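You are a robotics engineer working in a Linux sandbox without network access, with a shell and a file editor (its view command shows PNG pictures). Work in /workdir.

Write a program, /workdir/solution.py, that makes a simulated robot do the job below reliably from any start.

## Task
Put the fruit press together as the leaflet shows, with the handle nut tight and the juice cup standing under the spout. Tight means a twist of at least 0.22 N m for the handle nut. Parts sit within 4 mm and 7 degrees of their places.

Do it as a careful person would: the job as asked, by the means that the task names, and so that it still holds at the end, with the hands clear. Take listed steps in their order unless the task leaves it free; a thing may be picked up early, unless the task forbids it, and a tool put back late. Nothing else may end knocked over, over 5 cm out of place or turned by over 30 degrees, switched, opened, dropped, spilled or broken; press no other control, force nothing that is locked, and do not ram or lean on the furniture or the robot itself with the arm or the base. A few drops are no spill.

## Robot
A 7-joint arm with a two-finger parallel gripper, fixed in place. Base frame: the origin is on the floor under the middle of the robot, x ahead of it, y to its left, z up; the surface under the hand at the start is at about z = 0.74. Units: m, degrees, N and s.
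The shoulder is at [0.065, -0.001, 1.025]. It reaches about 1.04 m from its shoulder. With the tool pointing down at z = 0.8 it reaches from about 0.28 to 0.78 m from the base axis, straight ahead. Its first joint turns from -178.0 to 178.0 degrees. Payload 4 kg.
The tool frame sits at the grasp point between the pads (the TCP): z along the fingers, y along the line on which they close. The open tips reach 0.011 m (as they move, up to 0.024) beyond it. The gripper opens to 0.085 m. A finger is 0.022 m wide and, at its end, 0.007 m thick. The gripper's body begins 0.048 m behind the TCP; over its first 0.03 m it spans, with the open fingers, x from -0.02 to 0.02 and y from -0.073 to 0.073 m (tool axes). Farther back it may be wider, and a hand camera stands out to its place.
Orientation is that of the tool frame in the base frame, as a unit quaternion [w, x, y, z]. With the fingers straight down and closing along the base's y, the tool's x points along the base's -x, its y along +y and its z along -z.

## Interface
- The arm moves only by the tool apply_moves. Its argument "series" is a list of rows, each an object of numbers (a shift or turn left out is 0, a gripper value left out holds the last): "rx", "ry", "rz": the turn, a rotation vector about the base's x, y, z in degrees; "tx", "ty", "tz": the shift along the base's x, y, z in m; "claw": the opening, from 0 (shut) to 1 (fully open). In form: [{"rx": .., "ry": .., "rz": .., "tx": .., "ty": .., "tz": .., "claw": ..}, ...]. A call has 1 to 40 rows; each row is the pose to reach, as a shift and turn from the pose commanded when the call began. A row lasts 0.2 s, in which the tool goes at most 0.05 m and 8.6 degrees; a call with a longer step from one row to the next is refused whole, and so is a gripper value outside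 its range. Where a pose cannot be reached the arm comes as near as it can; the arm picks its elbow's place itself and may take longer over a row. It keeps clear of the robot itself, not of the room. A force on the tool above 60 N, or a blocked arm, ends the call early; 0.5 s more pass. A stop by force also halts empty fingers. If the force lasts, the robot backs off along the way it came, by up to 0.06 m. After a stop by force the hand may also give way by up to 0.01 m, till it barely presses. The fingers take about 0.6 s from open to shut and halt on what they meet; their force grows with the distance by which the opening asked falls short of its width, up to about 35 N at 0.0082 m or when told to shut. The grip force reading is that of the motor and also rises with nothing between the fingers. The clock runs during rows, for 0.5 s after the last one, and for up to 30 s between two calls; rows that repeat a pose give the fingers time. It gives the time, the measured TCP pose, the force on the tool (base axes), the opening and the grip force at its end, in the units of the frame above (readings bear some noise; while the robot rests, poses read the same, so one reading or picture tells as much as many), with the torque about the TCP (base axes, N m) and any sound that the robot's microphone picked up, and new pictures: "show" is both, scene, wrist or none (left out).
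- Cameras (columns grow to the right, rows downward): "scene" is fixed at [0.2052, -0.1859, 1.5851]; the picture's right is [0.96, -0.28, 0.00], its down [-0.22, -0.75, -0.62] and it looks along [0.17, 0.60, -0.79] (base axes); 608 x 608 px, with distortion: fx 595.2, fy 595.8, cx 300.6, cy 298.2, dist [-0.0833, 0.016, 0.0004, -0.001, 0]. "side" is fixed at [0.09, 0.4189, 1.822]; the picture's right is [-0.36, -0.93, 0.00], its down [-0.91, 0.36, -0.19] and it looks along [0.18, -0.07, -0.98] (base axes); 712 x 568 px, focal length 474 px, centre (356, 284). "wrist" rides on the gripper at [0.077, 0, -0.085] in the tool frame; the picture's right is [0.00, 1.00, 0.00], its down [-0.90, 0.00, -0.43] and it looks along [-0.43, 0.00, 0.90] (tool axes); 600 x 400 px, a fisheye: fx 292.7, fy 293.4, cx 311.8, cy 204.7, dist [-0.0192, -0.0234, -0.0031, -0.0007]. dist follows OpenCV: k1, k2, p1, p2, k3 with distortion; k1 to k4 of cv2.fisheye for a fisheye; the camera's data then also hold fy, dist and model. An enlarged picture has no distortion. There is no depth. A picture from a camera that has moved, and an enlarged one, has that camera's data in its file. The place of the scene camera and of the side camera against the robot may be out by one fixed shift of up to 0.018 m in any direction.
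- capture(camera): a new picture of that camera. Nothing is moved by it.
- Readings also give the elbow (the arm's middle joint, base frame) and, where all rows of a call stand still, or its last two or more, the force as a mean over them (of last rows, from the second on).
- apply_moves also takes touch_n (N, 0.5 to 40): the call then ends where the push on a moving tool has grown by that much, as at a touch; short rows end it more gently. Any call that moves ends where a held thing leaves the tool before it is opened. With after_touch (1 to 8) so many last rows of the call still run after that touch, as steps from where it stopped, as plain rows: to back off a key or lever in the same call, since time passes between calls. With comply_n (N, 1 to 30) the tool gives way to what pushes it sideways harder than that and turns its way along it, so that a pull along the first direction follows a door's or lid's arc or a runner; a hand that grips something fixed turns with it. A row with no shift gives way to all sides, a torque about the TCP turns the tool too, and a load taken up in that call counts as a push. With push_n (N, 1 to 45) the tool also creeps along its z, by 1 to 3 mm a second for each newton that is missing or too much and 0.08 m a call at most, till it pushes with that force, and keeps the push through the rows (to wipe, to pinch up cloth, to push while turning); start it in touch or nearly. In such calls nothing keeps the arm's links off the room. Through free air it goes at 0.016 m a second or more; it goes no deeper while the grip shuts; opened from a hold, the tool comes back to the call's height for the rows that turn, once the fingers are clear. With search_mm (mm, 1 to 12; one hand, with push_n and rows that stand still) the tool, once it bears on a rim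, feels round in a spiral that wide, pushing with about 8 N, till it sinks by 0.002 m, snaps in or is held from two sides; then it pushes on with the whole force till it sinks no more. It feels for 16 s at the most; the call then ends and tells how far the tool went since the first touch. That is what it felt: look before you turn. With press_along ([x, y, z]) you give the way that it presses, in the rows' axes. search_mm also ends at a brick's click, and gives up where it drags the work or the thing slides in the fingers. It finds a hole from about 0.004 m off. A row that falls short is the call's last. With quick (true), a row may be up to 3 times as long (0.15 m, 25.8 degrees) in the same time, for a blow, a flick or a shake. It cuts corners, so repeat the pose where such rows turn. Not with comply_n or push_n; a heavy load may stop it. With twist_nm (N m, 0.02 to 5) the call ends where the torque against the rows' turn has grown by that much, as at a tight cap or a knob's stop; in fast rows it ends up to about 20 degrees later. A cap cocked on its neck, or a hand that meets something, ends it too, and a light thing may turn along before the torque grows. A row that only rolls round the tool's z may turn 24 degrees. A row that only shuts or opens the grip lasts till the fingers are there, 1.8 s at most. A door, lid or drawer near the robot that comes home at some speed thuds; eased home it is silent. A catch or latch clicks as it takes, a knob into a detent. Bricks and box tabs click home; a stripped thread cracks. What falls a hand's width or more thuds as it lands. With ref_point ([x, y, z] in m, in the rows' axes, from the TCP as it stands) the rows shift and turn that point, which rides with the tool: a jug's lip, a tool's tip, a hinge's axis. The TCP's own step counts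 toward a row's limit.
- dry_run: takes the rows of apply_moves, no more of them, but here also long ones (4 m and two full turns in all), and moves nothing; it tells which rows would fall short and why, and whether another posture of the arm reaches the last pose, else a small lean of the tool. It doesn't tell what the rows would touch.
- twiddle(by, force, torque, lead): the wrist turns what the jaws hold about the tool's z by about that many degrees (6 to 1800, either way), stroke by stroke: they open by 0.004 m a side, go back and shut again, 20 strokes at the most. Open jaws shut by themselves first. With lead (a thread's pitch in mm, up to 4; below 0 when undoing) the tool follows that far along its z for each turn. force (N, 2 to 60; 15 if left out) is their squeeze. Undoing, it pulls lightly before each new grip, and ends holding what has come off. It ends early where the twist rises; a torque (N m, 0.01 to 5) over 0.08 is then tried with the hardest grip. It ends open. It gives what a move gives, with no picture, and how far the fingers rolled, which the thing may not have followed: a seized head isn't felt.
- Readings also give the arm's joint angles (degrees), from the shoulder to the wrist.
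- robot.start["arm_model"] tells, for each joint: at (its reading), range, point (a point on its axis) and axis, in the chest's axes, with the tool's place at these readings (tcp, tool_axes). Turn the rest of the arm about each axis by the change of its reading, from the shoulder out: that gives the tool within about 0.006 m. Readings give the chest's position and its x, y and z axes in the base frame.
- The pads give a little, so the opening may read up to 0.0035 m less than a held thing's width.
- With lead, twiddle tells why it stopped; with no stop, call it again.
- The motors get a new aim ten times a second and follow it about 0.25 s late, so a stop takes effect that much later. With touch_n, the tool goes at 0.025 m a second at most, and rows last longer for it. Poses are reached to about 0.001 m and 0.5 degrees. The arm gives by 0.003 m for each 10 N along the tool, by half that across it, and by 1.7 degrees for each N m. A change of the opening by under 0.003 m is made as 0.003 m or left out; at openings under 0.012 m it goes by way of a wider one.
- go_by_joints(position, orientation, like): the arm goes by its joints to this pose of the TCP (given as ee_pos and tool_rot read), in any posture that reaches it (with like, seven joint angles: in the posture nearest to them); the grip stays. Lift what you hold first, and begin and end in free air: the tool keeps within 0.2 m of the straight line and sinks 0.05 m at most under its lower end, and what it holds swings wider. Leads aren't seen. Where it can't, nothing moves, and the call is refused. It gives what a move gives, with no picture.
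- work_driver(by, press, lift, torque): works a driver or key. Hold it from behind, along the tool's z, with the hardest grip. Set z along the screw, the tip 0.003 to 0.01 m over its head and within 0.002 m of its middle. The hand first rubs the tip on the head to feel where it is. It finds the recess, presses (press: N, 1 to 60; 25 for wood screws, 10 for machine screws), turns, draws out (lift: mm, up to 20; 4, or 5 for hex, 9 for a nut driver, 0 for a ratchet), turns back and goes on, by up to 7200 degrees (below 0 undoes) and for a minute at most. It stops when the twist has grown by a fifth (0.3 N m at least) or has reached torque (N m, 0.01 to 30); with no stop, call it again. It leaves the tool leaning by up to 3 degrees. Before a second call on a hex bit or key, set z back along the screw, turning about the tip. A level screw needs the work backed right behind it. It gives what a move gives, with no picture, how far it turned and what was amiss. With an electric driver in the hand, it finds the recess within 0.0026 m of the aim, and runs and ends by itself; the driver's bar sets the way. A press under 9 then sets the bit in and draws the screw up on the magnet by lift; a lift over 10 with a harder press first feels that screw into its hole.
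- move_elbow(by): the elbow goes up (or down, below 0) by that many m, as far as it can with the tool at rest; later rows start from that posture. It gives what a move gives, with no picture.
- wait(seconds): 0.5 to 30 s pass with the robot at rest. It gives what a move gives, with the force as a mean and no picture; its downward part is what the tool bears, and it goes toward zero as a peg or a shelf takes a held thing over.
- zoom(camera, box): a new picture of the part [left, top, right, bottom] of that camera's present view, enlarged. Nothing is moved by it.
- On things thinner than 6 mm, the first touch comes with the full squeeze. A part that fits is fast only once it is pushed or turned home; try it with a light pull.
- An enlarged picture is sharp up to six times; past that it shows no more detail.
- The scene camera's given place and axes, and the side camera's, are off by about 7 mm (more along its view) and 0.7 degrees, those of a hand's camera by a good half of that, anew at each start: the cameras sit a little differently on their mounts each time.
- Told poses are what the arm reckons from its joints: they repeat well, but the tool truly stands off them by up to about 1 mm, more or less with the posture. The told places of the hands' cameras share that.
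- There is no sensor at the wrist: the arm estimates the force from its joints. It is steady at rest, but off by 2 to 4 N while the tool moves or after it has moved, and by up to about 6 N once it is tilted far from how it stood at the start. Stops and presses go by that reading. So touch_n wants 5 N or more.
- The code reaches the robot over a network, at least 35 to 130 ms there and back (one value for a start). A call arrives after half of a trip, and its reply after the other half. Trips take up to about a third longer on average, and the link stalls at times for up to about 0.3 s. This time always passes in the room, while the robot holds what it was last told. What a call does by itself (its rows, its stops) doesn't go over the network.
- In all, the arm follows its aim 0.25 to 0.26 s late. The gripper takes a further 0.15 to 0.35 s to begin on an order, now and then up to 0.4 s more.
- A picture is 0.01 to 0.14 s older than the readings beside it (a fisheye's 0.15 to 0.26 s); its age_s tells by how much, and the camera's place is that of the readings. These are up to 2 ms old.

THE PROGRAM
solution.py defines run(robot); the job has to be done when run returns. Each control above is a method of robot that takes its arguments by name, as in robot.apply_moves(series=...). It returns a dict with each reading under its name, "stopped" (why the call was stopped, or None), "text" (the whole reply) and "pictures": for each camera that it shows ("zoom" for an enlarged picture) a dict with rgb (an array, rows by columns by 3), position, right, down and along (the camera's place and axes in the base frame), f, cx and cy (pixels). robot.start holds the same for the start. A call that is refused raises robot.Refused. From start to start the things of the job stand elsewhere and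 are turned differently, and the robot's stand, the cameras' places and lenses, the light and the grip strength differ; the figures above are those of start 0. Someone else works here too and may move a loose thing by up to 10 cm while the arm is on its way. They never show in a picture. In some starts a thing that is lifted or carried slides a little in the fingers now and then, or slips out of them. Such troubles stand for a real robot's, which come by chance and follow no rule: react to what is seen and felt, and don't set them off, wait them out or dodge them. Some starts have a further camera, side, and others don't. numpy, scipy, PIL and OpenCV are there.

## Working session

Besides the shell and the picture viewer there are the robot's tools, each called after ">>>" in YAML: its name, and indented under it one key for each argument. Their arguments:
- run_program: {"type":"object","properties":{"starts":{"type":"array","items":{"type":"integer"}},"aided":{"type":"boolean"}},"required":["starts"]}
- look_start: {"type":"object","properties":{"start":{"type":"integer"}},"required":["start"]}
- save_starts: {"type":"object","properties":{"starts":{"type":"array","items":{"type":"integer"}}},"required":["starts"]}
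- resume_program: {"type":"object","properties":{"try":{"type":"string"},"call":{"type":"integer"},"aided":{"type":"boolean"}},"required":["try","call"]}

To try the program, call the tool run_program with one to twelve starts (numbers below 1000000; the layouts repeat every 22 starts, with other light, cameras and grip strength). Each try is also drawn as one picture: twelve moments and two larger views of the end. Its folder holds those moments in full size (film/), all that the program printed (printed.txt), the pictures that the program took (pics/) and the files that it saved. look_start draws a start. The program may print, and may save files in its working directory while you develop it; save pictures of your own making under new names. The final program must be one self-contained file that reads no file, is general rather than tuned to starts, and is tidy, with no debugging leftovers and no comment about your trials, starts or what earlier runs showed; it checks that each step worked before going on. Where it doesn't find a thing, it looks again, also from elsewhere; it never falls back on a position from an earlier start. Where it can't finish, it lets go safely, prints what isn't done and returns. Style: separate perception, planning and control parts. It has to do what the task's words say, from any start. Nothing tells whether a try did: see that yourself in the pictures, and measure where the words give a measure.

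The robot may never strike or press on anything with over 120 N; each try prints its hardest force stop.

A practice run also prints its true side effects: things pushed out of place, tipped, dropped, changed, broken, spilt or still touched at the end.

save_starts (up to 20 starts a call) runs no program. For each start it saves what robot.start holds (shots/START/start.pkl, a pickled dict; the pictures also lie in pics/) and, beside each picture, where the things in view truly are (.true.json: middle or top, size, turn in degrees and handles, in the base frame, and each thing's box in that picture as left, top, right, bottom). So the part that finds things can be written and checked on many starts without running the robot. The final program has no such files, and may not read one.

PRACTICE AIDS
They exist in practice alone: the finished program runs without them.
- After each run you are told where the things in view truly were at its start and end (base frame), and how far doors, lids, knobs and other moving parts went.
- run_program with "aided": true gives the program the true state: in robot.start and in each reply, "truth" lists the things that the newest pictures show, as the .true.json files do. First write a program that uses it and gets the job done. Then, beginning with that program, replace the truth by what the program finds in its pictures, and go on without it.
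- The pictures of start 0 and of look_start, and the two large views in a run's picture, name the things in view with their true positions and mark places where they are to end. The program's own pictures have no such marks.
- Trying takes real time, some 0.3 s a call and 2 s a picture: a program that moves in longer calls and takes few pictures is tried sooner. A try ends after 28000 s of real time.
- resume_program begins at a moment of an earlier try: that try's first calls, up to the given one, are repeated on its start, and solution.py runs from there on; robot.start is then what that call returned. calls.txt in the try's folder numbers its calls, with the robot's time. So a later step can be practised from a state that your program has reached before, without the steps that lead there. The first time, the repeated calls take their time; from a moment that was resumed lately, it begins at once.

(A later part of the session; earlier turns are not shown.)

>>> run_program:
  starts: [110,112,113,117,120,124,127,129,5003,7771,12355,90215]

```text
start 110: the program ran to its end; ended at 1301 s after 566 calls; force stops 0; side effects: none; picture: runs/030_start110/film.png
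truly, at the start (base frame, m): press base middle [0.318, 0.452, 0.839], turned 139.0 degrees; socket ring middle [0.148, 0.788, 0.756], turned -50.0 degrees; top hoop middle [0.005, 0.677, 0.756], turned 0.0 degrees; stave middle [0.364, 0.251, 0.785], turned -45.0 degrees; stave middle [0.403, 0.212, 0.785], turned -45.0 degrees; stave middle [0.442, 0.173, 0.785], turned -45.0 degrees; stave middle [0.481, 0.134, 0.785], turned -45.0 degrees; stave middle [0.52, 0.095, 0.785], turned -45.0 degrees; stave middle [0.41, 0.297, 0.785], turned -45.0 degrees; stave middle [0.449, 0.258, 0.785], turned -45.0 degrees; stave middle [0.488, 0.219, 0.785], turned -45.0 degrees; stave middle [0.527, 0.18, 0.785], turned -45.0 degrees; stave middle [0.566, 0.141, 0.785], turned -45.0 degrees; drain disc middle [0.1, 0.538, 0.76], turned -32.0 degrees; pressing plate middle [0.204, 0.603, 0.762], turned 133.0 degrees; spacer block middle [0.376, 0.169, 0.755], turned -40.0 degrees
truly, at the end (base frame, m): press base middle [0.318, 0.452, 0.839], turned 139.0 degrees; socket ring middle [0.296, 0.427, 0.82], turned -41.0 degrees; top hoop middle [0.296, 0.427, 0.884], turned 5.0 degrees; stave middle [0.341, 0.455, 0.852], turned -58.0 degrees; stave middle [0.348, 0.423, 0.852], turned 86.0 degrees; stave middle [0.336, 0.393, 0.852], turned 49.0 degrees; stave middle [0.309, 0.377, 0.852], turned 14.0 degrees; stave middle [0.276, 0.379, 0.852], turned -23.0 degrees; stave middle [0.315, 0.475, 0.852], turned -23.0 degrees; stave middle [0.284, 0.478, 0.852], turned -167.0 degrees; stave middle [0.257, 0.461, 0.852], turned 50.0 degrees; stave middle [0.244, 0.431, 0.852], turned 86.0 degrees; stave middle [0.252, 0.4, 0.852], turned 123.0 degrees; drain disc middle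 [0.296, 0.427, 0.824], turned -45.0 degrees; pressing plate middle [0.296, 0.426, 0.85], turned 155.0 degrees; spacer block middle [0.296, 0.426, 0.904], turned 73.0 degrees
Trying again: the drain disc isn't where it was seen.
The press is assembled, the handle nut is tight and the cup stands under the spout.

start 112: the program ran to its end; ended at 1268 s after 556 calls; force stops 0; side effects: none; picture: runs/030_start112/film.png
truly, at the start (base frame, m): press base middle [0.437, 0.44, 0.839], turned -45.0 degrees; socket ring middle [0.236, 0.786, 0.756], turned -44.0 degrees; top hoop middle [0.101, 0.645, 0.756], turned 36.0 degrees; stave middle [0.466, 0.208, 0.785], turned -45.0 degrees; stave middle [0.505, 0.169, 0.785], turned -45.0 degrees; stave middle [0.543, 0.13, 0.785], turned -45.0 degrees; stave middle [0.582, 0.091, 0.785], turned -45.0 degrees; stave middle [0.62, 0.051, 0.785], turned -45.0 degrees; stave middle [0.512, 0.254, 0.785], turned -45.0 degrees; stave middle [0.551, 0.215, 0.785], turned -45.0 degrees; stave middle [0.589, 0.175, 0.785], turned -45.0 degrees; stave middle [0.628, 0.136, 0.785], turned -45.0 degrees; stave middle [0.667, 0.097, 0.785], turned -45.0 degrees; drain disc middle [0.225, 0.482, 0.76], turned 46.0 degrees; pressing plate middle [0.3, 0.578, 0.762], turned 135.0 degrees; spacer block middle [0.612, 0.323, 0.756], turned 151.0 degrees
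truly, at the end (base frame, m): press base middle [0.437, 0.44, 0.839], turned -45.0 degrees; socket ring middle [0.462, 0.464, 0.82], turned -45.0 degrees; top hoop middle [0.463, 0.464, 0.884], turned 50.0 degrees; stave middle [0.509, 0.487, 0.852], turned 117.0 degrees; stave middle [0.514, 0.455, 0.852], turned 80.0 degrees; stave middle [0.499, 0.427, 0.852], turned 45.0 degrees; stave middle [0.47, 0.412, 0.852], turned 8.0 degrees; stave middle [0.438, 0.418, 0.852], turned -28.0 degrees; stave middle [0.487, 0.51, 0.852], turned -27.0 degrees; stave middle [0.455, 0.515, 0.852], turned 8.0 degrees; stave middle [0.426, 0.501, 0.852], turned 44.0 degrees; stave middle [0.411, 0.473, 0.852], turned 81.0 degrees; stave middle [0.416, 0.441, 0.852], turned 117.0 degrees; drain disc middle [0.462, 0.464, 0.824], turned -16.0 degrees; pressing plate middle [0.461, 0.463, 0.85], turned 134.0 degrees; spacer block middle [0.462, 0.463, 0.872], turned 164.0 degrees
The press is assembled, the handle nut is tight and the cup stands under the spout.

start 113: the program ran to its end; ended at 1294 s after 567 calls; force stops 0; side effects: none; picture: runs/030_start113/film.png
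truly, at the start (base frame, m): press base middle [0.41, 0.474, 0.839], turned -45.0 degrees; socket ring middle [0.192, 0.811, 0.756], turned 107.0 degrees; top hoop middle [0.062, 0.686, 0.756], turned 126.0 degrees; stave middle [0.435, 0.251, 0.785], turned -45.0 degrees; stave middle [0.474, 0.212, 0.785], turned -45.0 degrees; stave middle [0.513, 0.173, 0.785], turned -45.0 degrees; stave middle [0.552, 0.134, 0.785], turned -45.0 degrees; stave middle [0.59, 0.095, 0.785], turned -45.0 degrees; stave middle [0.481, 0.297, 0.785], turned -45.0 degrees; stave middle [0.52, 0.258, 0.785], turned -45.0 degrees; stave middle [0.559, 0.219, 0.785], turned -45.0 degrees; stave middle [0.598, 0.18, 0.785], turned -45.0 degrees; stave middle [0.636, 0.141, 0.785], turned -45.0 degrees; drain disc middle [0.13, 0.512, 0.76], turned 123.0 degrees; pressing plate middle [0.219, 0.59, 0.762], turned -87.0 degrees; spacer block middle [0.547, 0.391, 0.756], turned -32.0 degrees
truly, at the end (base frame, m): press base middle [0.41, 0.474, 0.839], turned -45.0 degrees; socket ring middle [0.435, 0.498, 0.82], turned 135.0 degrees; top hoop middle [0.435, 0.498, 0.884], turned 126.0 degrees; stave middle [0.482, 0.522, 0.852], turned 117.0 degrees; stave middle [0.486, 0.491, 0.852], turned 81.0 degrees; stave middle [0.472, 0.462, 0.852], turned 45.0 degrees; stave middle [0.444, 0.447, 0.852], turned 9.0 degrees; stave middle [0.412, 0.452, 0.852], turned -28.0 degrees; stave middle [0.459, 0.544, 0.852], turned -27.0 degrees; stave middle [0.427, 0.55, 0.852], turned -171.0 degrees; stave middle [0.398, 0.535, 0.852], turned 45.0 degrees; stave middle [0.384, 0.506, 0.852], turned 81.0 degrees; stave middle [0.388, 0.475, 0.852], turned 117.0 degrees; drain disc middle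 [0.434, 0.498, 0.824], turned 48.0 degrees; pressing plate middle [0.433, 0.498, 0.85], turned -86.0 degrees; spacer block middle [0.434, 0.498, 0.872], turned -18.0 degrees
The stave was held up 11 mm above its seat.
Trying again: the spacer block isn't where it was seen.
The press is assembled, the handle nut is tight and the cup stands under the spout.

start 117: the program ran to its end; ended at 1359 s after 581 calls; force stops 0; side effects: none; picture: runs/030_start117/film.png
truly, at the start (base frame, m): press base middle [0.376, 0.525, 0.839], turned -44.0 degrees; socket ring middle [0.221, 0.858, 0.756], turned -138.0 degrees; top hoop middle [0.078, 0.721, 0.756], turned 135.0 degrees; stave middle [0.435, 0.322, 0.785], turned -45.0 degrees; stave middle [0.474, 0.283, 0.785], turned -45.0 degrees; stave middle [0.513, 0.244, 0.785], turned -45.0 degrees; stave middle [0.552, 0.205, 0.785], turned -45.0 degrees; stave middle [0.59, 0.166, 0.785], turned -45.0 degrees; stave middle [0.481, 0.368, 0.785], turned -45.0 degrees; stave middle [0.52, 0.329, 0.785], turned -45.0 degrees; stave middle [0.559, 0.29, 0.785], turned -45.0 degrees; stave middle [0.598, 0.251, 0.785], turned -45.0 degrees; stave middle [0.636, 0.212, 0.785], turned -45.0 degrees; drain disc middle [0.161, 0.584, 0.76], turned 121.0 degrees; pressing plate middle [0.269, 0.672, 0.762], turned 135.0 degrees; spacer block middle [0.512, 0.172, 0.754], turned 47.0 degrees
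truly, at the end (base frame, m): press base middle [0.376, 0.525, 0.839], turned -44.0 degrees; socket ring middle [0.4, 0.55, 0.82], turned 136.0 degrees; top hoop middle [0.401, 0.55, 0.884], turned 136.0 degrees; stave middle [0.446, 0.575, 0.852], turned 118.0 degrees; stave middle [0.452, 0.542, 0.852], turned 82.0 degrees; stave middle [0.438, 0.513, 0.852], turned 46.0 degrees; stave middle [0.41, 0.499, 0.852], turned 10.0 degrees; stave middle [0.378, 0.502, 0.852], turned -26.0 degrees; stave middle [0.423, 0.596, 0.852], turned -26.0 degrees; stave middle [0.392, 0.6, 0.852], turned -170.0 degrees; stave middle [0.364, 0.586, 0.852], turned 46.0 degrees; stave middle [0.349, 0.557, 0.852], turned 81.0 degrees; stave middle [0.355, 0.525, 0.852], turned 118.0 degrees; drain disc middle [0.4, 0.55, 0.824], turned 109.0 degrees; pressing plate middle [0.4, 0.549, 0.85], turned 158.0 degrees; spacer block middle [0.401, 0.55, 0.904], turned 170.0 degrees
The stave was held up 11 mm above its seat.
Trying again: the spacer block slipped out of the hand.
Trying again: the spacer block slipped out of the hand.
The press is assembled, the handle nut is tight and the cup stands under the spout.

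start 120: the program ran to its end; ended at 1331 s after 569 calls; force stops 0; side effects: none; picture: runs/030_start120/film.png
truly, at the start (base frame, m): press base middle [0.312, 0.379, 0.839], turned -50.0 degrees; socket ring middle [0.145, 0.7, 0.756], turned -46.0 degrees; top hoop middle [-0.026, 0.653, 0.756], turned -50.0 degrees; stave middle [0.364, 0.18, 0.785], turned -45.0 degrees; stave middle [0.403, 0.141, 0.785], turned -45.0 degrees; stave middle [0.442, 0.103, 0.785], turned -45.0 degrees; stave middle [0.481, 0.064, 0.785], turned -45.0 degrees; stave middle [0.52, 0.025, 0.785], turned -45.0 degrees; stave middle [0.41, 0.226, 0.785], turned -45.0 degrees; stave middle [0.449, 0.187, 0.785], turned -45.0 degrees; stave middle [0.488, 0.148, 0.785], turned -45.0 degrees; stave middle [0.527, 0.11, 0.785], turned -45.0 degrees; stave middle [0.566, 0.071, 0.785], turned -45.0 degrees; drain disc middle [0.077, 0.438, 0.76], turned 179.0 degrees; pressing plate middle [0.198, 0.543, 0.762], turned 134.0 degrees; spacer block middle [0.482, 0.305, 0.756], turned -8.0 degrees
truly, at the end (base frame, m): press base middle [0.312, 0.379, 0.839], turned -50.0 degrees; socket ring middle [0.339, 0.4, 0.82], turned -50.0 degrees; top hoop middle [0.339, 0.4, 0.884], turned -56.0 degrees; stave middle [0.387, 0.42, 0.852], turned 113.0 degrees; stave middle [0.389, 0.388, 0.852], turned 78.0 degrees; stave middle [0.373, 0.36, 0.852], turned 41.0 degrees; stave middle [0.343, 0.348, 0.852], turned 5.0 degrees; stave middle [0.311, 0.356, 0.852], turned -32.0 degrees; stave middle [0.366, 0.444, 0.852], turned -32.0 degrees; stave middle [0.335, 0.452, 0.852], turned -176.0 degrees; stave middle [0.306, 0.44, 0.852], turned 41.0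 degrees; stave middle [0.288, 0.413, 0.852], turned 77.0 degrees; stave middle [0.291, 0.38, 0.852], turned 112.0 degrees; drain disc middle [0.338, 0.401, 0.824], turned 112.0 degrees; pressing plate middle [0.338, 0.401, 0.85], turned 146.0 degrees; spacer block middle [0.338, 0.401, 0.872], turned 32.0 degrees
Trying again: the drain disc isn't where it was seen.
The stave was held up 11 mm above its seat.
Trying again: the washer can't be taken as planned.
The press is assembled, the handle nut is tight and the cup stands under the spout.

start 124: the program ran to its end; ended at 1241 s after 552 calls; force stops 0; side effects: none; picture: runs/030_start124/film.png
truly, at the start (base frame, m): press base middle [0.339, 0.544, 0.839], turned -45.0 degrees; socket ring middle [0.147, 0.837, 0.756], turned -48.0 degrees; top hoop middle [0.001, 0.781, 0.756], turned 43.0 degrees; stave middle [0.364, 0.322, 0.785], turned -45.0 degrees; stave middle [0.403, 0.283, 0.785], turned -45.0 degrees; stave middle [0.442, 0.244, 0.785], turned -45.0 degrees; stave middle [0.481, 0.205, 0.785], turned -45.0 degrees; stave middle [0.52, 0.166, 0.785], turned -45.0 degrees; stave middle [0.41, 0.368, 0.785], turned -45.0 degrees; stave middle [0.449, 0.329, 0.785], turned -45.0 degrees; stave middle [0.488, 0.29, 0.785], turned -45.0 degrees; stave middle [0.527, 0.251, 0.785], turned -45.0 degrees; stave middle [0.566, 0.212, 0.785], turned -45.0 degrees; drain disc middle [0.054, 0.584, 0.76], turned 143.0 degrees; pressing plate middle [0.195, 0.678, 0.762], turned 132.0 degrees; spacer block middle [0.457, 0.454, 0.756], turned 68.0 degrees
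truly, at the end (base frame, m): press base middle [0.339, 0.544, 0.839], turned -45.0 degrees; socket ring middle [0.364, 0.568, 0.82], turned -45.0 degrees; top hoop middle [0.364, 0.568, 0.884], turned 27.0 degrees; stave middle [0.411, 0.592, 0.852], turned -63.0 degrees; stave middle [0.416, 0.56, 0.852], turned 81.0 degrees; stave middle [0.401, 0.531, 0.852], turned 44.0 degrees; stave middle [0.372, 0.516, 0.852], turned 9.0 degrees; stave middle [0.34, 0.521, 0.852], turned 153.0 degrees; stave middle [0.388, 0.614, 0.852], turned -27.0 degrees; stave middle [0.356, 0.62, 0.852], turned -171.0 degrees; stave middle [0.328, 0.605, 0.852], turned 45.0 degrees; stave middle [0.313, 0.577, 0.852], turned 81.0 degrees; stave middle [0.317, 0.545, 0.852], turned 117.0 degrees; drain disc middle [0.363, 0.568, 0.824], turned 116.0 degrees; pressing plate middle [0.364, 0.568, 0.85], turned 148.0 degrees; spacer block middle [0.364, 0.57, 0.872], turned 74.0 degrees
The press is assembled, the handle nut is tight and the cup stands under the spout.

start 127: the program ran to its end; ended at 1694 s after 715 calls; force stops 0; side effects: none; picture: runs/030_start127/film.png
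truly, at the start (base frame, m): press base middle [0.479, 0.467, 0.839], turned -42.0 degrees; socket ring middle [0.279, 0.769, 0.756], turned -45.0 degrees; top hoop middle [0.171, 0.647, 0.756], turned -51.0 degrees; stave middle [0.505, 0.242, 0.785], turned -43.0 degrees; stave middle [0.545, 0.204, 0.785], turned -43.0 degrees; stave middle [0.585, 0.166, 0.785], turned -43.0 degrees; stave middle [0.625, 0.128, 0.785], turned -43.0 degrees; stave middle [0.665, 0.091, 0.785], turned -43.0 degrees; stave middle [0.55, 0.289, 0.785], turned -43.0 degrees; stave middle [0.59, 0.251, 0.785], turned -43.0 degrees; stave middle [0.63, 0.213, 0.785], turned -43.0 degrees; stave middle [0.67, 0.176, 0.785], turned -43.0 degrees; stave middle [0.71, 0.138, 0.785], turned -43.0 degrees; drain disc middle [0.217, 0.492, 0.76], turned -15.0 degrees; pressing plate middle [0.352, 0.616, 0.762], turned 121.0 degrees; spacer block middle [0.584, 0.325, 0.756], turned 168.0 degrees
truly, at the end (base frame, m): press base middle [0.479, 0.467, 0.839], turned -42.0 degrees; socket ring middle [0.501, 0.492, 0.82], turned -42.0 degrees; top hoop middle [0.501, 0.493, 0.884], turned -123.0 degrees; stave middle [0.522, 0.54, 0.852], turned -24.0 degrees; stave middle [0.541, 0.457, 0.852], turned 48.0 degrees; stave middle [0.462, 0.527, 0.852], turned 48.0 degrees; stave middle [0.45, 0.498, 0.852], turned 84.0 degrees; stave middle [0.456, 0.466, 0.852], turned 120.0 degrees; stave middle [0.547, 0.519, 0.852], turned -60.0 degrees; stave middle [0.554, 0.487, 0.852], turned 84.0 degrees; stave middle [0.49, 0.543, 0.852], turned 12.0 degrees; stave middle [0.513, 0.441, 0.852], turned 12.0 degrees; stave middle [0.481, 0.445, 0.852], turned -24.0 degrees; drain disc middle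 [0.502, 0.493, 0.824], turned -64.0 degrees; pressing plate middle [0.502, 0.493, 0.85], turned 117.0 degrees; spacer block middle [0.502, 0.493, 0.872], turned 171.0 degrees
The stave was held up 11 mm above its seat.
The stave was held up 10 mm above its seat.
The stave was held up 10 mm above its seat.
Trying again: the stave doesn't go in.
The stave was held up 10 mm above its seat.
The stave was held up 10 mm above its seat.
The stave was held up 9 mm above its seat.
Trying again: the stave doesn't go in.
The stave was held up 10 mm above its seat.
The stave was held up 9 mm above its seat.
The stave was held up 8 mm above its seat.
Trying again: the stave doesn't go in.
The stave was held up 10 mm above its seat.
The stave was held up 9 mm above its seat.
The stave was held up 10 mm above its seat.
Trying again: the stave doesn't go in.
Trying again: the washer isn't where it was seen.
The press is assembled, the handle nut is tight and the cup stands under the spout.

start 129: the program ran to its end; ended at 1269 s after 556 calls; force stops 0; side effects: none; picture: runs/030_start129/film.png
truly, at the start (base frame, m): press base middle [0.22, 0.494, 0.839], turned -42.0 degrees; socket ring middle [0.029, 0.8, 0.756], turned -49.0 degrees; top hoop middle [-0.112, 0.703, 0.756], turned 131.0 degrees; stave middle [0.258, 0.286, 0.785], turned -45.0 degrees; stave middle [0.297, 0.247, 0.785], turned -45.0 degrees; stave middle [0.336, 0.209, 0.785], turned -45.0 degrees; stave middle [0.375, 0.17, 0.785], turned -45.0 degrees; stave middle [0.414, 0.131, 0.785], turned -45.0 degrees; stave middle [0.304, 0.332, 0.785], turned -45.0 degrees; stave middle [0.343, 0.293, 0.785], turned -45.0 degrees; stave middle [0.382, 0.255, 0.785], turned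 -45.0 degrees; stave middle [0.421, 0.216, 0.785], turned -45.0 degrees; stave middle [0.46, 0.177, 0.785], turned -45.0 degrees; drain disc middle [-0.063, 0.561, 0.76], turned -146.0 degrees; pressing plate middle [0.075, 0.641, 0.762], turned 131.0 degrees; spacer block middle [0.368, 0.42, 0.756], turned -60.0 degrees
truly, at the end (base frame, m): press base middle [0.22, 0.494, 0.839], turned -42.0 degrees; socket ring middle [0.243, 0.52, 0.82], turned -43.0 degrees; top hoop middle [0.243, 0.52, 0.884], turned 65.0 degrees; stave middle [0.233, 0.571, 0.852], turned -168.0 degrees; stave middle [0.205, 0.556, 0.852], turned -133.0 degrees; stave middle [0.192, 0.526, 0.852], turned -97.0 degrees; stave middle [0.198, 0.494, 0.852], turned 120.0 degrees; stave middle [0.222, 0.472, 0.852], turned 155.0 degrees; stave middle [0.265, 0.567, 0.852], turned -25.0 degrees; stave middle [0.289, 0.545, 0.852], turned 120.0 degrees; stave middle [0.295, 0.514, 0.852], turned 84.0 degrees; stave middle [0.282, 0.485, 0.852], turned -133.0 degrees; stave middle [0.254, 0.468, 0.852], turned -169.0 degrees; drain disc middle [0.242, 0.519, 0.824], turned 178.0 degrees; pressing plate middle [0.243, 0.519, 0.85], turned 88.0 degrees; spacer block middle [0.243, 0.519, 0.872], turned -51.0 degrees
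Trying again: the pressing plate isn't where it was seen.
The press is assembled, the handle nut is tight and the cup stands under the spout.

start 5003: the program ran to its end; ended at 1366 s after 580 calls; force stops 1, the hardest at 60 N; side effects: none; picture: runs/030_start5003/film.png
truly, at the start (base frame, m): press base middle [0.363, 0.34, 0.839], turned -45.0 degrees; socket ring middle [0.129, 0.713, 0.756], turned -82.0 degrees; top hoop middle [0.042, 0.544, 0.756], turned 135.0 degrees; stave middle [0.39, 0.144, 0.785], turned -46.0 degrees; stave middle [0.428, 0.104, 0.785], turned -46.0 degrees; stave middle [0.466, 0.064, 0.785], turned -46.0 degrees; stave middle [0.504, 0.024, 0.785], turned -46.0 degrees; stave middle [0.541, -0.016, 0.785], turned -46.0 degrees; stave middle [0.437, 0.188, 0.785], turned -46.0 degrees; stave middle [0.475, 0.148, 0.785], turned -46.0 degrees; stave middle [0.513, 0.109, 0.785], turned -46.0 degrees; stave middle [0.551, 0.069, 0.785], turned -46.0 degrees; stave middle [0.589, 0.029, 0.785], turned -46.0 degrees; drain disc middle [0.12, 0.405, 0.76], turned -18.0 degrees; pressing plate middle [0.233, 0.495, 0.762], turned 135.0 degrees; spacer block middle [0.489, 0.211, 0.756], turned -6.0 degrees
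truly, at the end (base frame, m): press base middle [0.363, 0.34, 0.839], turned -45.0 degrees; socket ring middle [0.387, 0.364, 0.82], turned -45.0 degrees; top hoop middle [0.387, 0.364, 0.884], turned 136.0 degrees; stave middle [0.433, 0.388, 0.852], turned 117.0 degrees; stave middle [0.439, 0.356, 0.852], turned 81.0 degrees; stave middle [0.424, 0.327, 0.852], turned 45.0 degrees; stave middle [0.395, 0.312, 0.852], turned 9.0 degrees; stave middle [0.363, 0.318, 0.852], turned -27.0 degrees; stave middle [0.41, 0.41, 0.852], turned -27.0 degrees; stave middle [0.378, 0.415, 0.852], turned 10.0 degrees; stave middle [0.349, 0.4, 0.852], turned 46.0 degrees; stave middle [0.335, 0.371, 0.852], turned 81.0 degrees; stave middle [0.34, 0.34, 0.852], turned 118.0 degrees; drain disc middle [0.387, 0.364, 0.824], turned -112.0 degrees; pressing plate middle [0.388, 0.363, 0.85], turned 132.0 degrees; spacer block middle [0.387, 0.364, 0.872], turned -2.0 degrees
Trying again: the washer isn't where it was seen.
Trying again: the arm stopped in row 11: the force on the tool passed its limit at 60 N (the readings are from after the stop); the commanded pose is now the measured one.
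The press is assembled, the handle nut is tight and the cup stands under the spout.

start 7771: the program ran to its end; ended at 1295 s after 568 calls; force stops 0; side effects: none; picture: runs/030_start7771/film.png
truly, at the start (base frame, m): press base middle [0.335, 0.494, 0.839], turned -46.0 degrees; socket ring middle [0.146, 0.788, 0.756], turned -151.0 degrees; top hoop middle [0.007, 0.651, 0.756], turned 135.0 degrees; stave middle [0.359, 0.236, 0.785], turned -45.0 degrees; stave middle [0.398, 0.197, 0.785], turned -45.0 degrees; stave middle [0.437, 0.158, 0.785], turned -45.0 degrees; stave middle [0.476, 0.119, 0.785], turned -45.0 degrees; stave middle [0.515, 0.081, 0.785], turned -45.0 degrees; stave middle [0.405, 0.282, 0.785], turned -45.0 degrees; stave middle [0.444, 0.243, 0.785], turned -45.0 degrees; stave middle [0.483, 0.204, 0.785], turned -45.0 degrees; stave middle [0.522, 0.166, 0.785], turned -45.0 degrees; stave middle [0.56, 0.127, 0.785], turned -45.0 degrees; drain disc middle [0.091, 0.517, 0.76], turned 45.0 degrees; pressing plate middle [0.198, 0.601, 0.762], turned 135.0 degrees; spacer block middle [0.458, 0.351, 0.756], turned 46.0 degrees
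truly, at the end (base frame, m): press base middle [0.335, 0.494, 0.839], turned -46.0 degrees; socket ring middle [0.36, 0.517, 0.82], turned 135.0 degrees; top hoop middle [0.36, 0.518, 0.884], turned 135.0 degrees; stave middle [0.406, 0.541, 0.852], turned -63.0 degrees; stave middle [0.412, 0.509, 0.852], turned 81.0 degrees; stave middle [0.397, 0.481, 0.852], turned 45.0 degrees; stave middle [0.368, 0.466, 0.852], turned 9.0 degrees; stave middle [0.336, 0.471, 0.852], turned -26.0 degrees; stave middle [0.384, 0.564, 0.852], turned -27.0 degrees; stave middle [0.352, 0.569, 0.852], turned -171.0 degrees; stave middle [0.323, 0.554, 0.852], turned 45.0 degrees; stave middle [0.309, 0.525, 0.852], turned 81.0 degrees; stave middle [0.314, 0.495, 0.852], turned 117.0 degrees; drain disc middle [0.36, 0.518, 0.824], turned -5.0 degrees; pressing plate middle [0.36, 0.518, 0.85], turned 152.0 degrees; spacer block middle [0.359, 0.518, 0.872], turned 65.0 degrees
The stave was held up 11 mm above its seat.
The stave was held up 12 mm above its seat.
The press is assembled, the handle nut is tight and the cup stands under the spout.

start 12355: the program ran to its end; ended at 1313 s after 569 calls; force stops 0; side effects: none; picture: runs/030_start12355/film.png
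truly, at the start (base frame, m): press base middle [0.278, 0.493, 0.839], turned -38.0 degrees; socket ring middle [0.122, 0.856, 0.756], turned 141.0 degrees; top hoop middle [-0.039, 0.786, 0.756], turned 138.0 degrees; stave middle [0.362, 0.331, 0.785], turned -48.0 degrees; stave middle [0.4, 0.29, 0.785], turned -48.0 degrees; stave middle [0.437, 0.25, 0.785], turned -48.0 degrees; stave middle [0.474, 0.209, 0.785], turned -48.0 degrees; stave middle [0.511, 0.169, 0.785], turned -48.0 degrees; stave middle [0.41, 0.375, 0.785], turned -48.0 degrees; stave middle [0.448, 0.334, 0.785], turned -48.0 degrees; stave middle [0.485, 0.294, 0.785], turned -48.0 degrees; stave middle [0.522, 0.253, 0.785], turned -48.0 degrees; stave middle [0.559, 0.212, 0.785], turned -48.0 degrees; drain disc middle [0.059, 0.589, 0.76], turned 136.0 degrees; pressing plate middle [0.198, 0.672, 0.762], turned 135.0 degrees; spacer block middle [0.476, 0.421, 0.756], turned 132.0 degrees
truly, at the end (base frame, m): press base middle [0.278, 0.493, 0.839], turned -38.0 degrees; socket ring middle [0.3, 0.52, 0.82], turned 142.0 degrees; top hoop middle [0.3, 0.52, 0.884], turned 114.0 degrees; stave middle [0.343, 0.549, 0.852], turned -56.0 degrees; stave middle [0.352, 0.518, 0.852], turned 88.0 degrees; stave middle [0.341, 0.487, 0.852], turned 52.0 degrees; stave middle [0.314, 0.47, 0.852], turned -164.0 degrees; stave middle [0.282, 0.472, 0.852], turned 160.0 degrees; stave middle [0.317, 0.569, 0.852], turned -20.0 degrees; stave middle [0.285, 0.571, 0.852], turned -164.0 degrees; stave middle [0.259, 0.552, 0.852], turned -128.0 degrees; stave middle [0.247, 0.522, 0.852], turned 88.0 degrees; stave middle [0.257, 0.491, 0.852], turned 124.0 degrees; drain disc middle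 [0.299, 0.52, 0.824], turned 116.0 degrees; pressing plate middle [0.298, 0.52, 0.85], turned 122.0 degrees; spacer block middle [0.298, 0.519, 0.872], turned 99.0 degrees
Trying again: the socket ring slipped out of the hand.
Trying again: the pressing plate slipped out of the hand.
The press is assembled, the handle nut is tight and the cup stands under the spout.

start 90215: the program ran to its end; ended at 1304 s after 555 calls; force stops 0; side effects: none; picture: runs/030_start90215/film.png
truly, at the start (base frame, m): press base middle [0.39, 0.46, 0.839], turned -48.0 degrees; socket ring middle [0.146, 0.819, 0.756], turned -136.0 degrees; top hoop middle [0.078, 0.651, 0.756], turned 135.0 degrees; stave middle [0.435, 0.251, 0.785], turned -45.0 degrees; stave middle [0.474, 0.212, 0.785], turned -45.0 degrees; stave middle [0.513, 0.173, 0.785], turned -45.0 degrees; stave middle [0.552, 0.134, 0.785], turned -45.0 degrees; stave middle [0.59, 0.095, 0.785], turned -45.0 degrees; stave middle [0.481, 0.297, 0.785], turned -45.0 degrees; stave middle [0.52, 0.258, 0.785], turned -45.0 degrees; stave middle [0.559, 0.219, 0.785], turned -45.0 degrees; stave middle [0.598, 0.18, 0.785], turned -45.0 degrees; stave middle [0.636, 0.141, 0.785], turned -45.0 degrees; drain disc middle [0.144, 0.486, 0.76], turned 138.0 degrees; pressing plate middle [0.293, 0.624, 0.762], turned -159.0 degrees; spacer block middle [0.569, 0.301, 0.756], turned 63.0 degrees
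truly, at the end (base frame, m): press base middle [0.39, 0.46, 0.839], turned -48.0 degrees; socket ring middle [0.416, 0.483, 0.82], turned 132.0 degrees; top hoop middle [0.417, 0.483, 0.884], turned 133.0 degrees; stave middle [0.464, 0.504, 0.852], turned 114.0 degrees; stave middle [0.468, 0.472, 0.852], turned 78.0 degrees; stave middle [0.452, 0.444, 0.852], turned 42.0 degrees; stave middle [0.422, 0.431, 0.852], turned 6.0 degrees; stave middle [0.39, 0.438, 0.852], turned -30.0 degrees; stave middle [0.442, 0.528, 0.852], turned -30.0 degrees; stave middle [0.411, 0.535, 0.852], turned 6.0 degrees; stave middle [0.381, 0.522, 0.852], turned 42.0 degrees; stave middle [0.365, 0.494, 0.852], turned 78.0 degrees; stave middle [0.368, 0.461, 0.852], turned 114.0 degrees; drain disc middle [0.415, 0.483, 0.824], turned 154.0 degrees; pressing plate middle [0.415, 0.483, 0.85], turned -141.0 degrees; spacer block middle [0.415, 0.483, 0.872], turned 46.0 degrees
The press is assembled, the handle nut is tight and the cup stands under the spout.
```

```bash
cd /workdir; grep -n -B22 -A14 "passed its limit" runs/030_start5003/log.txt | cut -c1-330 | head -70
```

```text
265-[735|c337]     seen e[-0.6, -0.4, 50.5] r[-0.0, -0.1, -0.1]
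266-[735|c337]   place L10+ w47 dep14 d0 c0.6 q [52, 21, 5, 96, -2, 53, -2]
267-[735|c337]     pre  e[-0.6, -0.4, 50.5] r[-0.0, -0.1, -0.1]
268-[741|c338]     post e[-0.1, 0.2, -0.5] r[0.1, -0.1, -0.0] False
269-[741|c338]   lowered True h -0.5 F[0.0, -1.1, 6.2]
270-[747|c342]   v119 inspect block [387.2 363.5 896.5] y0.0 t0.2 s0.84/0.84 n108 d[-0.2, 0.4, -0.0] r[0.0, -0.4, 0.0]
271-[747|c342] STEP 17 washer
272-[747|c342]   > search
273-[753|c344]   v120 fallen #1 x1 washer 14s ['[327.7 691.9 736.7] y3.0 t8.0 q0.84']
274-[760|c346]   v121 fallen #2 x2 washer 16s ['[328.2 690.5 739.0] y2.6 t0.6 q0.81']
275-[760|c346]   confirm True [327.7 691.9 736.7] y3.0 t8.0 -> [328.2 690.5 739.0] y2.6 t0.6 q0.81
276-[770|c348]   v122 rerefit washer [327.9 690.5 738.7] y2.6 t0.0 s0.78/0.78 n176 d[-0.3, -0.0, -0.3] r[0.0, -0.0, 0.0]
277-[770|c348]   v122 rerefit washer [328.1 690.6 738.5] y2.6 t1.2 s0.78/0.78 n176 d[-0.3, -0.1, -0.6] r[1.1, -1.3, -0.0]
278-[773|c350]   v123 rerefit washer [327.2 689.1 739.8] y2.6 t0.0 s0.07/0.07 n164 d[-0.7, -1.4, 1.0] r[0.0, -0.0, 0.0]
279-[773|c350]   v123 rerefit washer [327.2 689.1 739.5] y2.6 t1.3 s0.07/0.07 n163 d[-0.8, -1.5, 0.7] r[1.1, -0.8, 0.0]
280-[777|c351]   X approach the washer isn't where it was seen
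281-[777|c351]   > search
282-[780|c353]   v124 fallen #3 x1 washer 7s ['[377.8 746.4 737.4] y16.6 t2.9 q0.68']
283-[787|c355]   v125 fallen #4 x2 washer 5s ['[378.3 745.8 739.2] y17.4 t0.6 q0.77']
284-[787|c355]   confirm True [377.8 746.4 737.4] y16.6 t2.9 -> [378.3 745.8 739.2] y17.4 t0.6 q0.77
285-[793|c357]   v126 rerefit washer [378.4 745.7 739.4] y17.4 t0.0 s0.77/0.77 n168 d[0.0, -0.1, 0.2] r[-0.0, -0.0, -0.0]
286-[793|c357]   v126 rerefit washer [378.4 745.7 739.5] y17.4 t0.4 s0.78/0.78 n168 d[-0.0, -0.2, 0.4] r[-0.2, -0.8, 0.0]
287:[793|c358]   ! apply_moves {} contact_force: [1.0, 1.1, 0.6] | finger_gap: 0.0564 | joint angles: [68.0, 63.6, 0.3, 53.8, 4.1, 36.5, -8.5] | stops so far: 1, the hardest at 60 N | stopped in row 11: the force on the tool passed its limit at 60 N (the readings are from after the stop); the commanded pose is now the measured o
288:[796|c358]   X move the arm stopped in row 11: the force on the tool passed its limit at 60 N (the readings are from after the stop); the commanded pose is now the measured one
289-[796|c358]   > search
290-[802|c361]   v127 fallen #5 x1 washer 6s ['[377.1 746.9 746.1] y-75.0 t32.1 q0.57']
291-[809|c363]   v128 fallen #6 x2 washer 8s ['[378.3 745.8 739.0] y133.9 t0.9 q0.77']
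292-[809|c363]   confirm True [377.1 746.9 746.1] y-75.0 t32.1 -> [378.3 745.8 739.0] y133.9 t0.9 q0.77
293-[816|c365]   v129 rerefit washer [378.4 746.1 738.4] y133.9 t0.0 s0.78/0.78 n168 d[0.1, 0.3, -0.6] r[-0.0, 0.0, -0.0]
294-[820|c367]   v130 rerefit washer [378.3 745.1 739.7] y133.9 t0.0 s0.80/0.80 n150 d[-0.1, -1.0, 1.3] r[0.0, -0.0, -0.0]
295-[820|c367]   plan L35+ w42 dep6 d0 c4.5 tw 0.0 q [84, 77, 19, 30, 16, 61, -74]
296-[826|c369]   gripped gap 41.2 force 37.4 F[0.8, 1.2, 5.2]
297-[834|c372]   v131 held washer [347.9 322.3 969.3] y165.3 t0.8 s0.89/0.89 n132 d[0.2, 0.8, 0.3] r[-0.0, -0.8, -0.0]
298-[834|c373]   v132 refit_press base [387.0 362.6 740.5] y-45.0 t0.1 s0.80/0.80 n86 d[0.2, -0.1, 0.7] r[-0.1, 0.0, 0.0]
299-[837|c375]   v133 held washer [386.7 363.0 947.4] y165.3 t0.9 s0.87/0.87 n132 d[0.1, -0.1, -0.0] r[-0.4, -0.5, -0.3]
300-[837|c376]   v134 refit_press base [387.3 362.8 740.5] y-44.3 t0.1 s0.87/0.87 n161 d[0.3, 0.3, 0.7] r[-0.1, 0.0, 0.6]
301-[837|c376]     seen e[0.7, 0.2, 34.9] r[0.1, -0.1, -0.4]
302-[837|c376]   place L36+ w42 dep6 d0 c4.5 q [56, 10, 8, 123, 6, 11, -9]
```

```bash
cd /workdir; grep -n "STEP\|lowered False\|doesn't go" runs/030_start127/log.txt | cut -c1-100 | head -40; n=$(grep -n "lowered False" runs/030_start127/log.txt | head -1 | cut -d: -f1); sed -n "$((n-15)),$((n+62))p" runs/030_start127/log.txt | cut -c1-170
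```

```text
4:[87|c26] STEP 0 socket ring
21:[129|c44] STEP 1 drain disc
36:[171|c62] STEP 2 stave
52:[203|c80] STEP 3 stave
68:[237|c98] STEP 4 stave
83:[272|c116] STEP 5 stave
97:[302|c130]   lowered False h 11.3 F[0.9, 0.3, -0.2]
107:[316|c138]   lowered False h 11.7 F[-0.6, -2.2, 2.3]
119:[347|c147]   lowered False h 11.1 F[1.1, -1.8, -1.0]
122:[364|c148]   X place the stave doesn't go in
141:[419|c173] STEP 6 stave
156:[452|c191] STEP 7 stave
171:[487|c209] STEP 8 stave
185:[516|c223]   lowered False h 10.4 F[0.2, -2.5, -0.3]
195:[529|c231]   lowered False h 11.4 F[-0.6, 0.6, -0.3]
207:[559|c240]   lowered False h 10.8 F[-0.6, -2.8, 1.5]
210:[576|c241]   X place the stave doesn't go in
228:[621|c262]   lowered False h 10.2 F[-0.3, -1.3, 0.2]
238:[634|c270]   lowered False h 10.9 F[-0.6, 0.1, 1.8]
250:[665|c279]   lowered False h 10.0 F[-0.1, 2.0, 0.7]
253:[682|c280]   X place the stave doesn't go in
273:[727|c301]   lowered False h 10.4 F[-0.2, -0.5, -0.8]
283:[740|c309]   lowered False h 10.9 F[0.8, -2.1, 0.7]
295:[771|c318]   lowered False h 11.4 F[0.2, 0.3, -0.8]
298:[788|c319]   X place the stave doesn't go in
318:[837|c344] STEP 9 stave
334:[871|c362] STEP 10 stave
350:[906|c380] STEP 11 stave
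365:[942|c399] STEP 12 top hoop
384:[976|c417] STEP 13 pressing plate
399:[1012|c435] STEP 14 spacer block
414:[1046|c453] STEP 15 spacer block
431:[1084|c471] STEP 16 spacer block
446:[1118|c489] STEP 17 washer
473:[1190|c520] STEP 18 handle nut
592:[1647|c693] STEP 19 juice cup
[272|c116]   v035 inspect stave [553.6 486.0 816.7] y-95.7 t0.2 s0.93/0.93 n72 d[0.6, 0.1, 1.4] r[-0.2, -0.0, -0.0]
[272|c116] STEP 5 stave
[278|c118]   v036 rerefit stave [544.7 204.1 750.3] y136.7 t0.1 s0.90/0.90 n100 d[0.3, -0.3, 2.2] r[0.1, 0.1, -0.3]
[281|c120]   v037 rerefit stave [545.2 204.4 748.9] y136.8 t0.7 s0.93/0.93 n76 d[-0.1, -0.3, -1.3] r[0.5, -0.4, 0.1]
[281|c120]   plan L27+ w10 dep19 d0 c1.6 tw 0.0 q [64, 42, 37, 97, 3, 42, -81]
[286|c122]   gripped gap 10.1 force 26.1 F[-0.6, 0.0, -1.0]
[293|c125]   v038 held stave [391.2 520.5 964.5] y-167.8 t4.9 s0.77/0.77 n41 d[-0.5, 0.3, 1.5] r[-0.5, -4.7, -0.2]
[293|c126]   v039 refit_press ring [501.3 491.7 812.3] y138.3 t0.1 s0.81/0.81 n272 d[0.1, 0.6, 0.5] r[0.0, 0.1, 0.0]
[297|c128]   v040 held stave [489.7 543.6 836.6] y-167.9 t0.2 s0.74/0.74 n42 d[-0.0, -0.6, -0.0] r[-0.4, -0.0, -0.2]
[297|c129]   v041 refit_press ring [501.0 491.0 812.1] y138.3 t0.1 s0.68/0.68 n110 d[-0.2, -0.8, 0.2] r[0.0, 0.1, -0.0]
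[297|c129]     seen e[-0.2, -0.8, 21.6] r[0.0, -0.1, -0.2]
[297|c129]   place L32+ w10 dep19 d0 c0.2 q [75, 45, 24, 74, 9, 42, -54]
[297|c129]     pre  e[-0.2, -0.8, 21.6] r[0.0, -0.1, -0.2]
[297|c130]   ! apply_moves {'touch_n': 16.0} contact_force: [0.9, 0.3, -0.2] | finger_gap: 0.0101 | joint angles: [75.1, 45.8, 24.4, 75.5, 9.3, 39.4, -55.1] | stopped in 
[302|c130]     post e[-0.5, -1.0, 11.3] r[-0.1, 0.3, -0.2] True
[302|c130]   lowered False h 11.3 F[0.9, 0.3, -0.2]
[307|c133]   v042 held stave [382.5 517.4 966.3] y-167.7 t0.2 s0.79/0.79 n42 d[0.4, -0.6, -0.6] r[-0.3, 0.0, -0.1]
[307|c134]   v043 refit_press ring [501.1 491.6 812.9] y138.2 t0.0 s0.81/0.81 n271 d[0.2, 0.6, 1.1] r[0.0, 0.0, -0.1]
[311|c136]   v044 held stave [490.7 541.2 837.8] y-167.8 t0.2 s0.76/0.76 n41 d[-0.0, 0.3, 0.1] r[-0.7, 0.0, -0.3]
[311|c137]   v045 refit_press ring [501.2 491.3 812.1] y138.2 t0.0 s0.75/0.75 n98 d[0.2, -0.3, 0.3] r[-0.0, -0.0, 0.1]
[311|c137]     seen e[-0.3, -0.4, 23.1] r[-0.2, -0.1, 0.0]
[311|c137]   place L32+ w10 dep19 d0 c0.2 q [74, 45, 23, 74, 11, 41, -55]
[311|c137]     pre  e[-0.3, -0.4, 23.1] r[-0.2, -0.1, 0.0]
[311|c138]   ! apply_moves {'touch_n': 16.0} contact_force: [-0.6, -2.2, 2.3] | finger_gap: 0.0101 | joint angles: [74.3, 45.6, 23.0, 75.2, 10.7, 39.9, -55.8] | stopped i
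[316|c138]     post e[-0.1, -0.7, 11.7] r[-0.1, 0.0, -0.1] True
[316|c138]   lowered False h 11.7 F[-0.6, -2.2, 2.3]
[316|c139]   ! apply_moves {'push_n': 10.0, 'search_mm': 3.0, 'press_along': [0.0, 0.0, -1.0]} contact_force: [2.3, -1.1, 6.8] | mean force: [0.22, -1.77, 7.93] | finger_
[333|c139]   worked False h 9.6 e[-0.8, -0.5, 9.7] r[-0.4, 0.3, -0.6]
[337|c142]   v046 held stave [381.3 517.1 967.7] y-167.7 t0.3 s0.80/0.80 n42 d[0.3, 0.4, -1.5] r[-0.3, -0.3, -0.4]
[337|c143]   v047 refit_press ring [501.4 490.7 812.4] y138.4 t0.0 s0.80/0.80 n275 d[0.1, -0.7, 0.6] r[-0.0, 0.0, 0.2]
[342|c145]   v048 held stave [491.2 541.6 837.7] y-167.3 t0.4 s0.78/0.78 n42 d[0.1, 0.5, -0.2] r[-0.4, -0.0, -0.5]
[342|c146]   v049 refit_press ring [501.5 490.5 812.1] y138.5 t0.0 s0.74/0.74 n95 d[0.2, -0.2, 0.3] r[-0.0, -0.0, 0.1]
[342|c146]     seen e[-1.0, -0.3, 22.5] r[0.1, 0.3, 0.2]
[342|c146]   place L32+ w10 dep19 d0 c0.2 q [74, 45, 22, 75, 12, 41, -56]
[342|c146]     pre  e[-1.0, -0.3, 22.5] r[0.1, 0.3, 0.2]
[342|c147]   ! apply_moves {'touch_n': 16.0} contact_force: [1.1, -1.8, -1.0] | finger_gap: 0.0101 | joint angles: [74.0, 45.5, 22.1, 76.0, 12.5, 38.8, -57.1] | stopped i
[347|c147]     post e[-0.3, -0.6, 11.1] r[-0.2, 0.3, 0.3] True
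[347|c147]   lowered False h 11.1 F[1.1, -1.8, -1.0]
[347|c148]   ! apply_moves {'push_n': 10.0, 'search_mm': 3.0, 'press_along': [0.0, 0.0, -1.0]} contact_force: [-0.2, 2.1, 5.6] | mean force: [0.46, -0.96, 6.94] | finger_
[364|c148]   worked False h 9.6 e[-0.9, -0.8, 9.6] r[-0.7, 0.3, -0.2]
[364|c148]   X place the stave doesn't go in
[364|c148]   > set_aside
[370|c151]   v050 held stave [281.2 646.2 969.7] y-107.5 t3.7 s0.76/0.76 n44 d[1.5, -0.6, -2.8] r[-0.7, 3.2, -0.8]
[373|c152]     pre  e[-1.0, -0.1, 80.3] r[0.1, 0.3, 0.2]
[379|c153]     post e[-1.9, -0.6, 0.8] r[0.2, 0.6, 0.2] False
[390|c157]   v051 rerefit stave [629.4 213.2 749.7] y136.3 t0.1 s0.81/0.81 n98 d[-1.6, -1.1, 2.7] r[-0.1, -0.0, 0.2]
[393|c159]   v052 rerefit stave [629.6 213.1 748.9] y136.8 t0.0 s0.88/0.88 n62 d[0.2, -0.1, -0.8] r[-0.0, -0.0, 0.5]
[393|c159]   plan L27+ w10 dep19 d0 c1.5 tw 0.0 q [53, 48, 31, 81, 4, 49, -79]
[398|c161]   gripped gap 10.1 force 25.9 F[-0.1, -2.4, -1.9]
[405|c164]   v053 held stave [397.8 520.8 966.5] y-167.8 t0.2 s0.76/0.76 n45 d[-0.0, 0.3, 0.2] r[-0.1, -0.0, 0.1]
[405|c165]   v054 refit_press ring [501.0 491.2 812.6] y138.8 t0.1 s0.80/0.80 n287 d[-0.5, 0.7, 0.8] r[-0.0, 0.1, 0.3]
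[409|c167]   v055 held stave [489.7 542.6 838.2] y-166.9 t0.2 s0.77/0.77 n45 d[0.0, 0.3, -0.0] r[-0.1, 0.0, 0.1]
[409|c168]   v056 refit_press ring [501.1 491.1 812.3] y138.8 t0.0 s0.74/0.74 n93 d[0.2, -0.0, 0.5] r[0.0, 0.0, 0.0]
[409|c168]     seen e[-0.3, -0.8, 22.9] r[-0.1, 0.2, 0.3]
[409|c168]   place L27+ w10 dep19 d0 c1.5 q [68, 45, 16, 70, 10, 48, -52]
[409|c168]     pre  e[-0.3, -0.8, 22.9] r[-0.1, 0.2, 0.3]
[414|c169]     post e[-0.6, -0.6, 0.3] r[-0.1, 0.1, 0.2] False
[414|c169]   lowered True h 0.3 F[0.9, -1.7, 3.6]
[419|c173]   v057 inspect stave [487.1 543.1 816.9] y-166.8 t2.0 s0.88/0.88 n73 d[0.0, 0.8, 1.5] r[0.4, 2.0, 0.3]
[419|c173] STEP 6 stave
[423|c175]   v058 rerefit stave [317.7 767.5 748.8] y-107.5 t0.1 s0.86/0.86 n105 d[-0.4, 0.3, 0.3] r[0.0, 0.0, 0.0]
[426|c177]   v059 rerefit stave [317.4 767.5 748.9] y-107.9 t0.5 s0.91/0.91 n76 d[0.2, -0.2, 0.0] r[0.2, 0.4, -0.4]
[426|c177]   plan L27+ w10 dep19 d0 c1.1 tw 0.0 q [68, 58, -8, 54, 9, 42, -4]
[431|c179]   gripped gap 10.1 force 25.8 F[0.2, -3.4, 0.6]
[438|c182]   v060 held stave [477.6 384.9 966.2] y-130.7 t0.3 s0.78/0.78 n45 d[-0.1, 0.3, 0.3] r[0.0, 0.0, -0.0]
[438|c183]   v061 refit_press ring [501.0 491.3 812.5] y138.8 t0.1 s0.78/0.78 n223 d[-0.2, 0.2, 0.7] r[-0.1, -0.0, -0.0]
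[442|c185]   v062 held stave [540.6 457.0 837.4] y-131.2 t0.3 s0.81/0.81 n45 d[0.0, 0.4, -0.0] r[-0.0, 0.0, 0.0]
[442|c186]   v063 refit_press ring [501.3 490.7 812.4] y138.7 t0.1 s0.70/0.70 n93 d[0.3, -0.5, 0.6] r[-0.1, -0.1, -0.0]
[442|c186]     seen e[-0.5, -0.3, 21.9] r[0.1, 0.1, 0.1]
[442|c186]   place L27+ w10 dep19 d0 c1.1 q [38, 37, -6, 85, 2, 31, 5]
[442|c186]     pre  e[-0.5, -0.3, 21.9] r[0.1, 0.1, 0.1]
[447|c187]     post e[-0.3, 0.1, -0.0] r[-0.0, 0.1, 0.1] False
[447|c187]   lowered True h -0.1 F[-0.9, -1.5, 3.3]
[452|c191]   v064 inspect stave [539.8 456.0 816.6] y-131.2 t0.9 s0.89/0.89 n72 d[0.4, 0.2, 1.1] r[-0.4, 0.7, 0.1]
[452|c191] STEP 7 stave
[457|c193]   v065 rerefit stave [585.1 166.1 748.9] y136.7 t0.1 s0.85/0.85 n106 d[0.0, 1.4, 0.9] r[-0.1, -0.1, -0.3]
[460|c195]   v066 rerefit stave [584.8 165.8 748.8] y136.8 t0.1 s0.85/0.85 n62 d[-0.3, -0.2, -0.2] r[-0.1, -0.1, 0.1]
[460|c195]   plan L27+ w10 dep19 d0 c1.4 tw 0.0 q [54, 42, 32, 95, 8, 40, -80]
```

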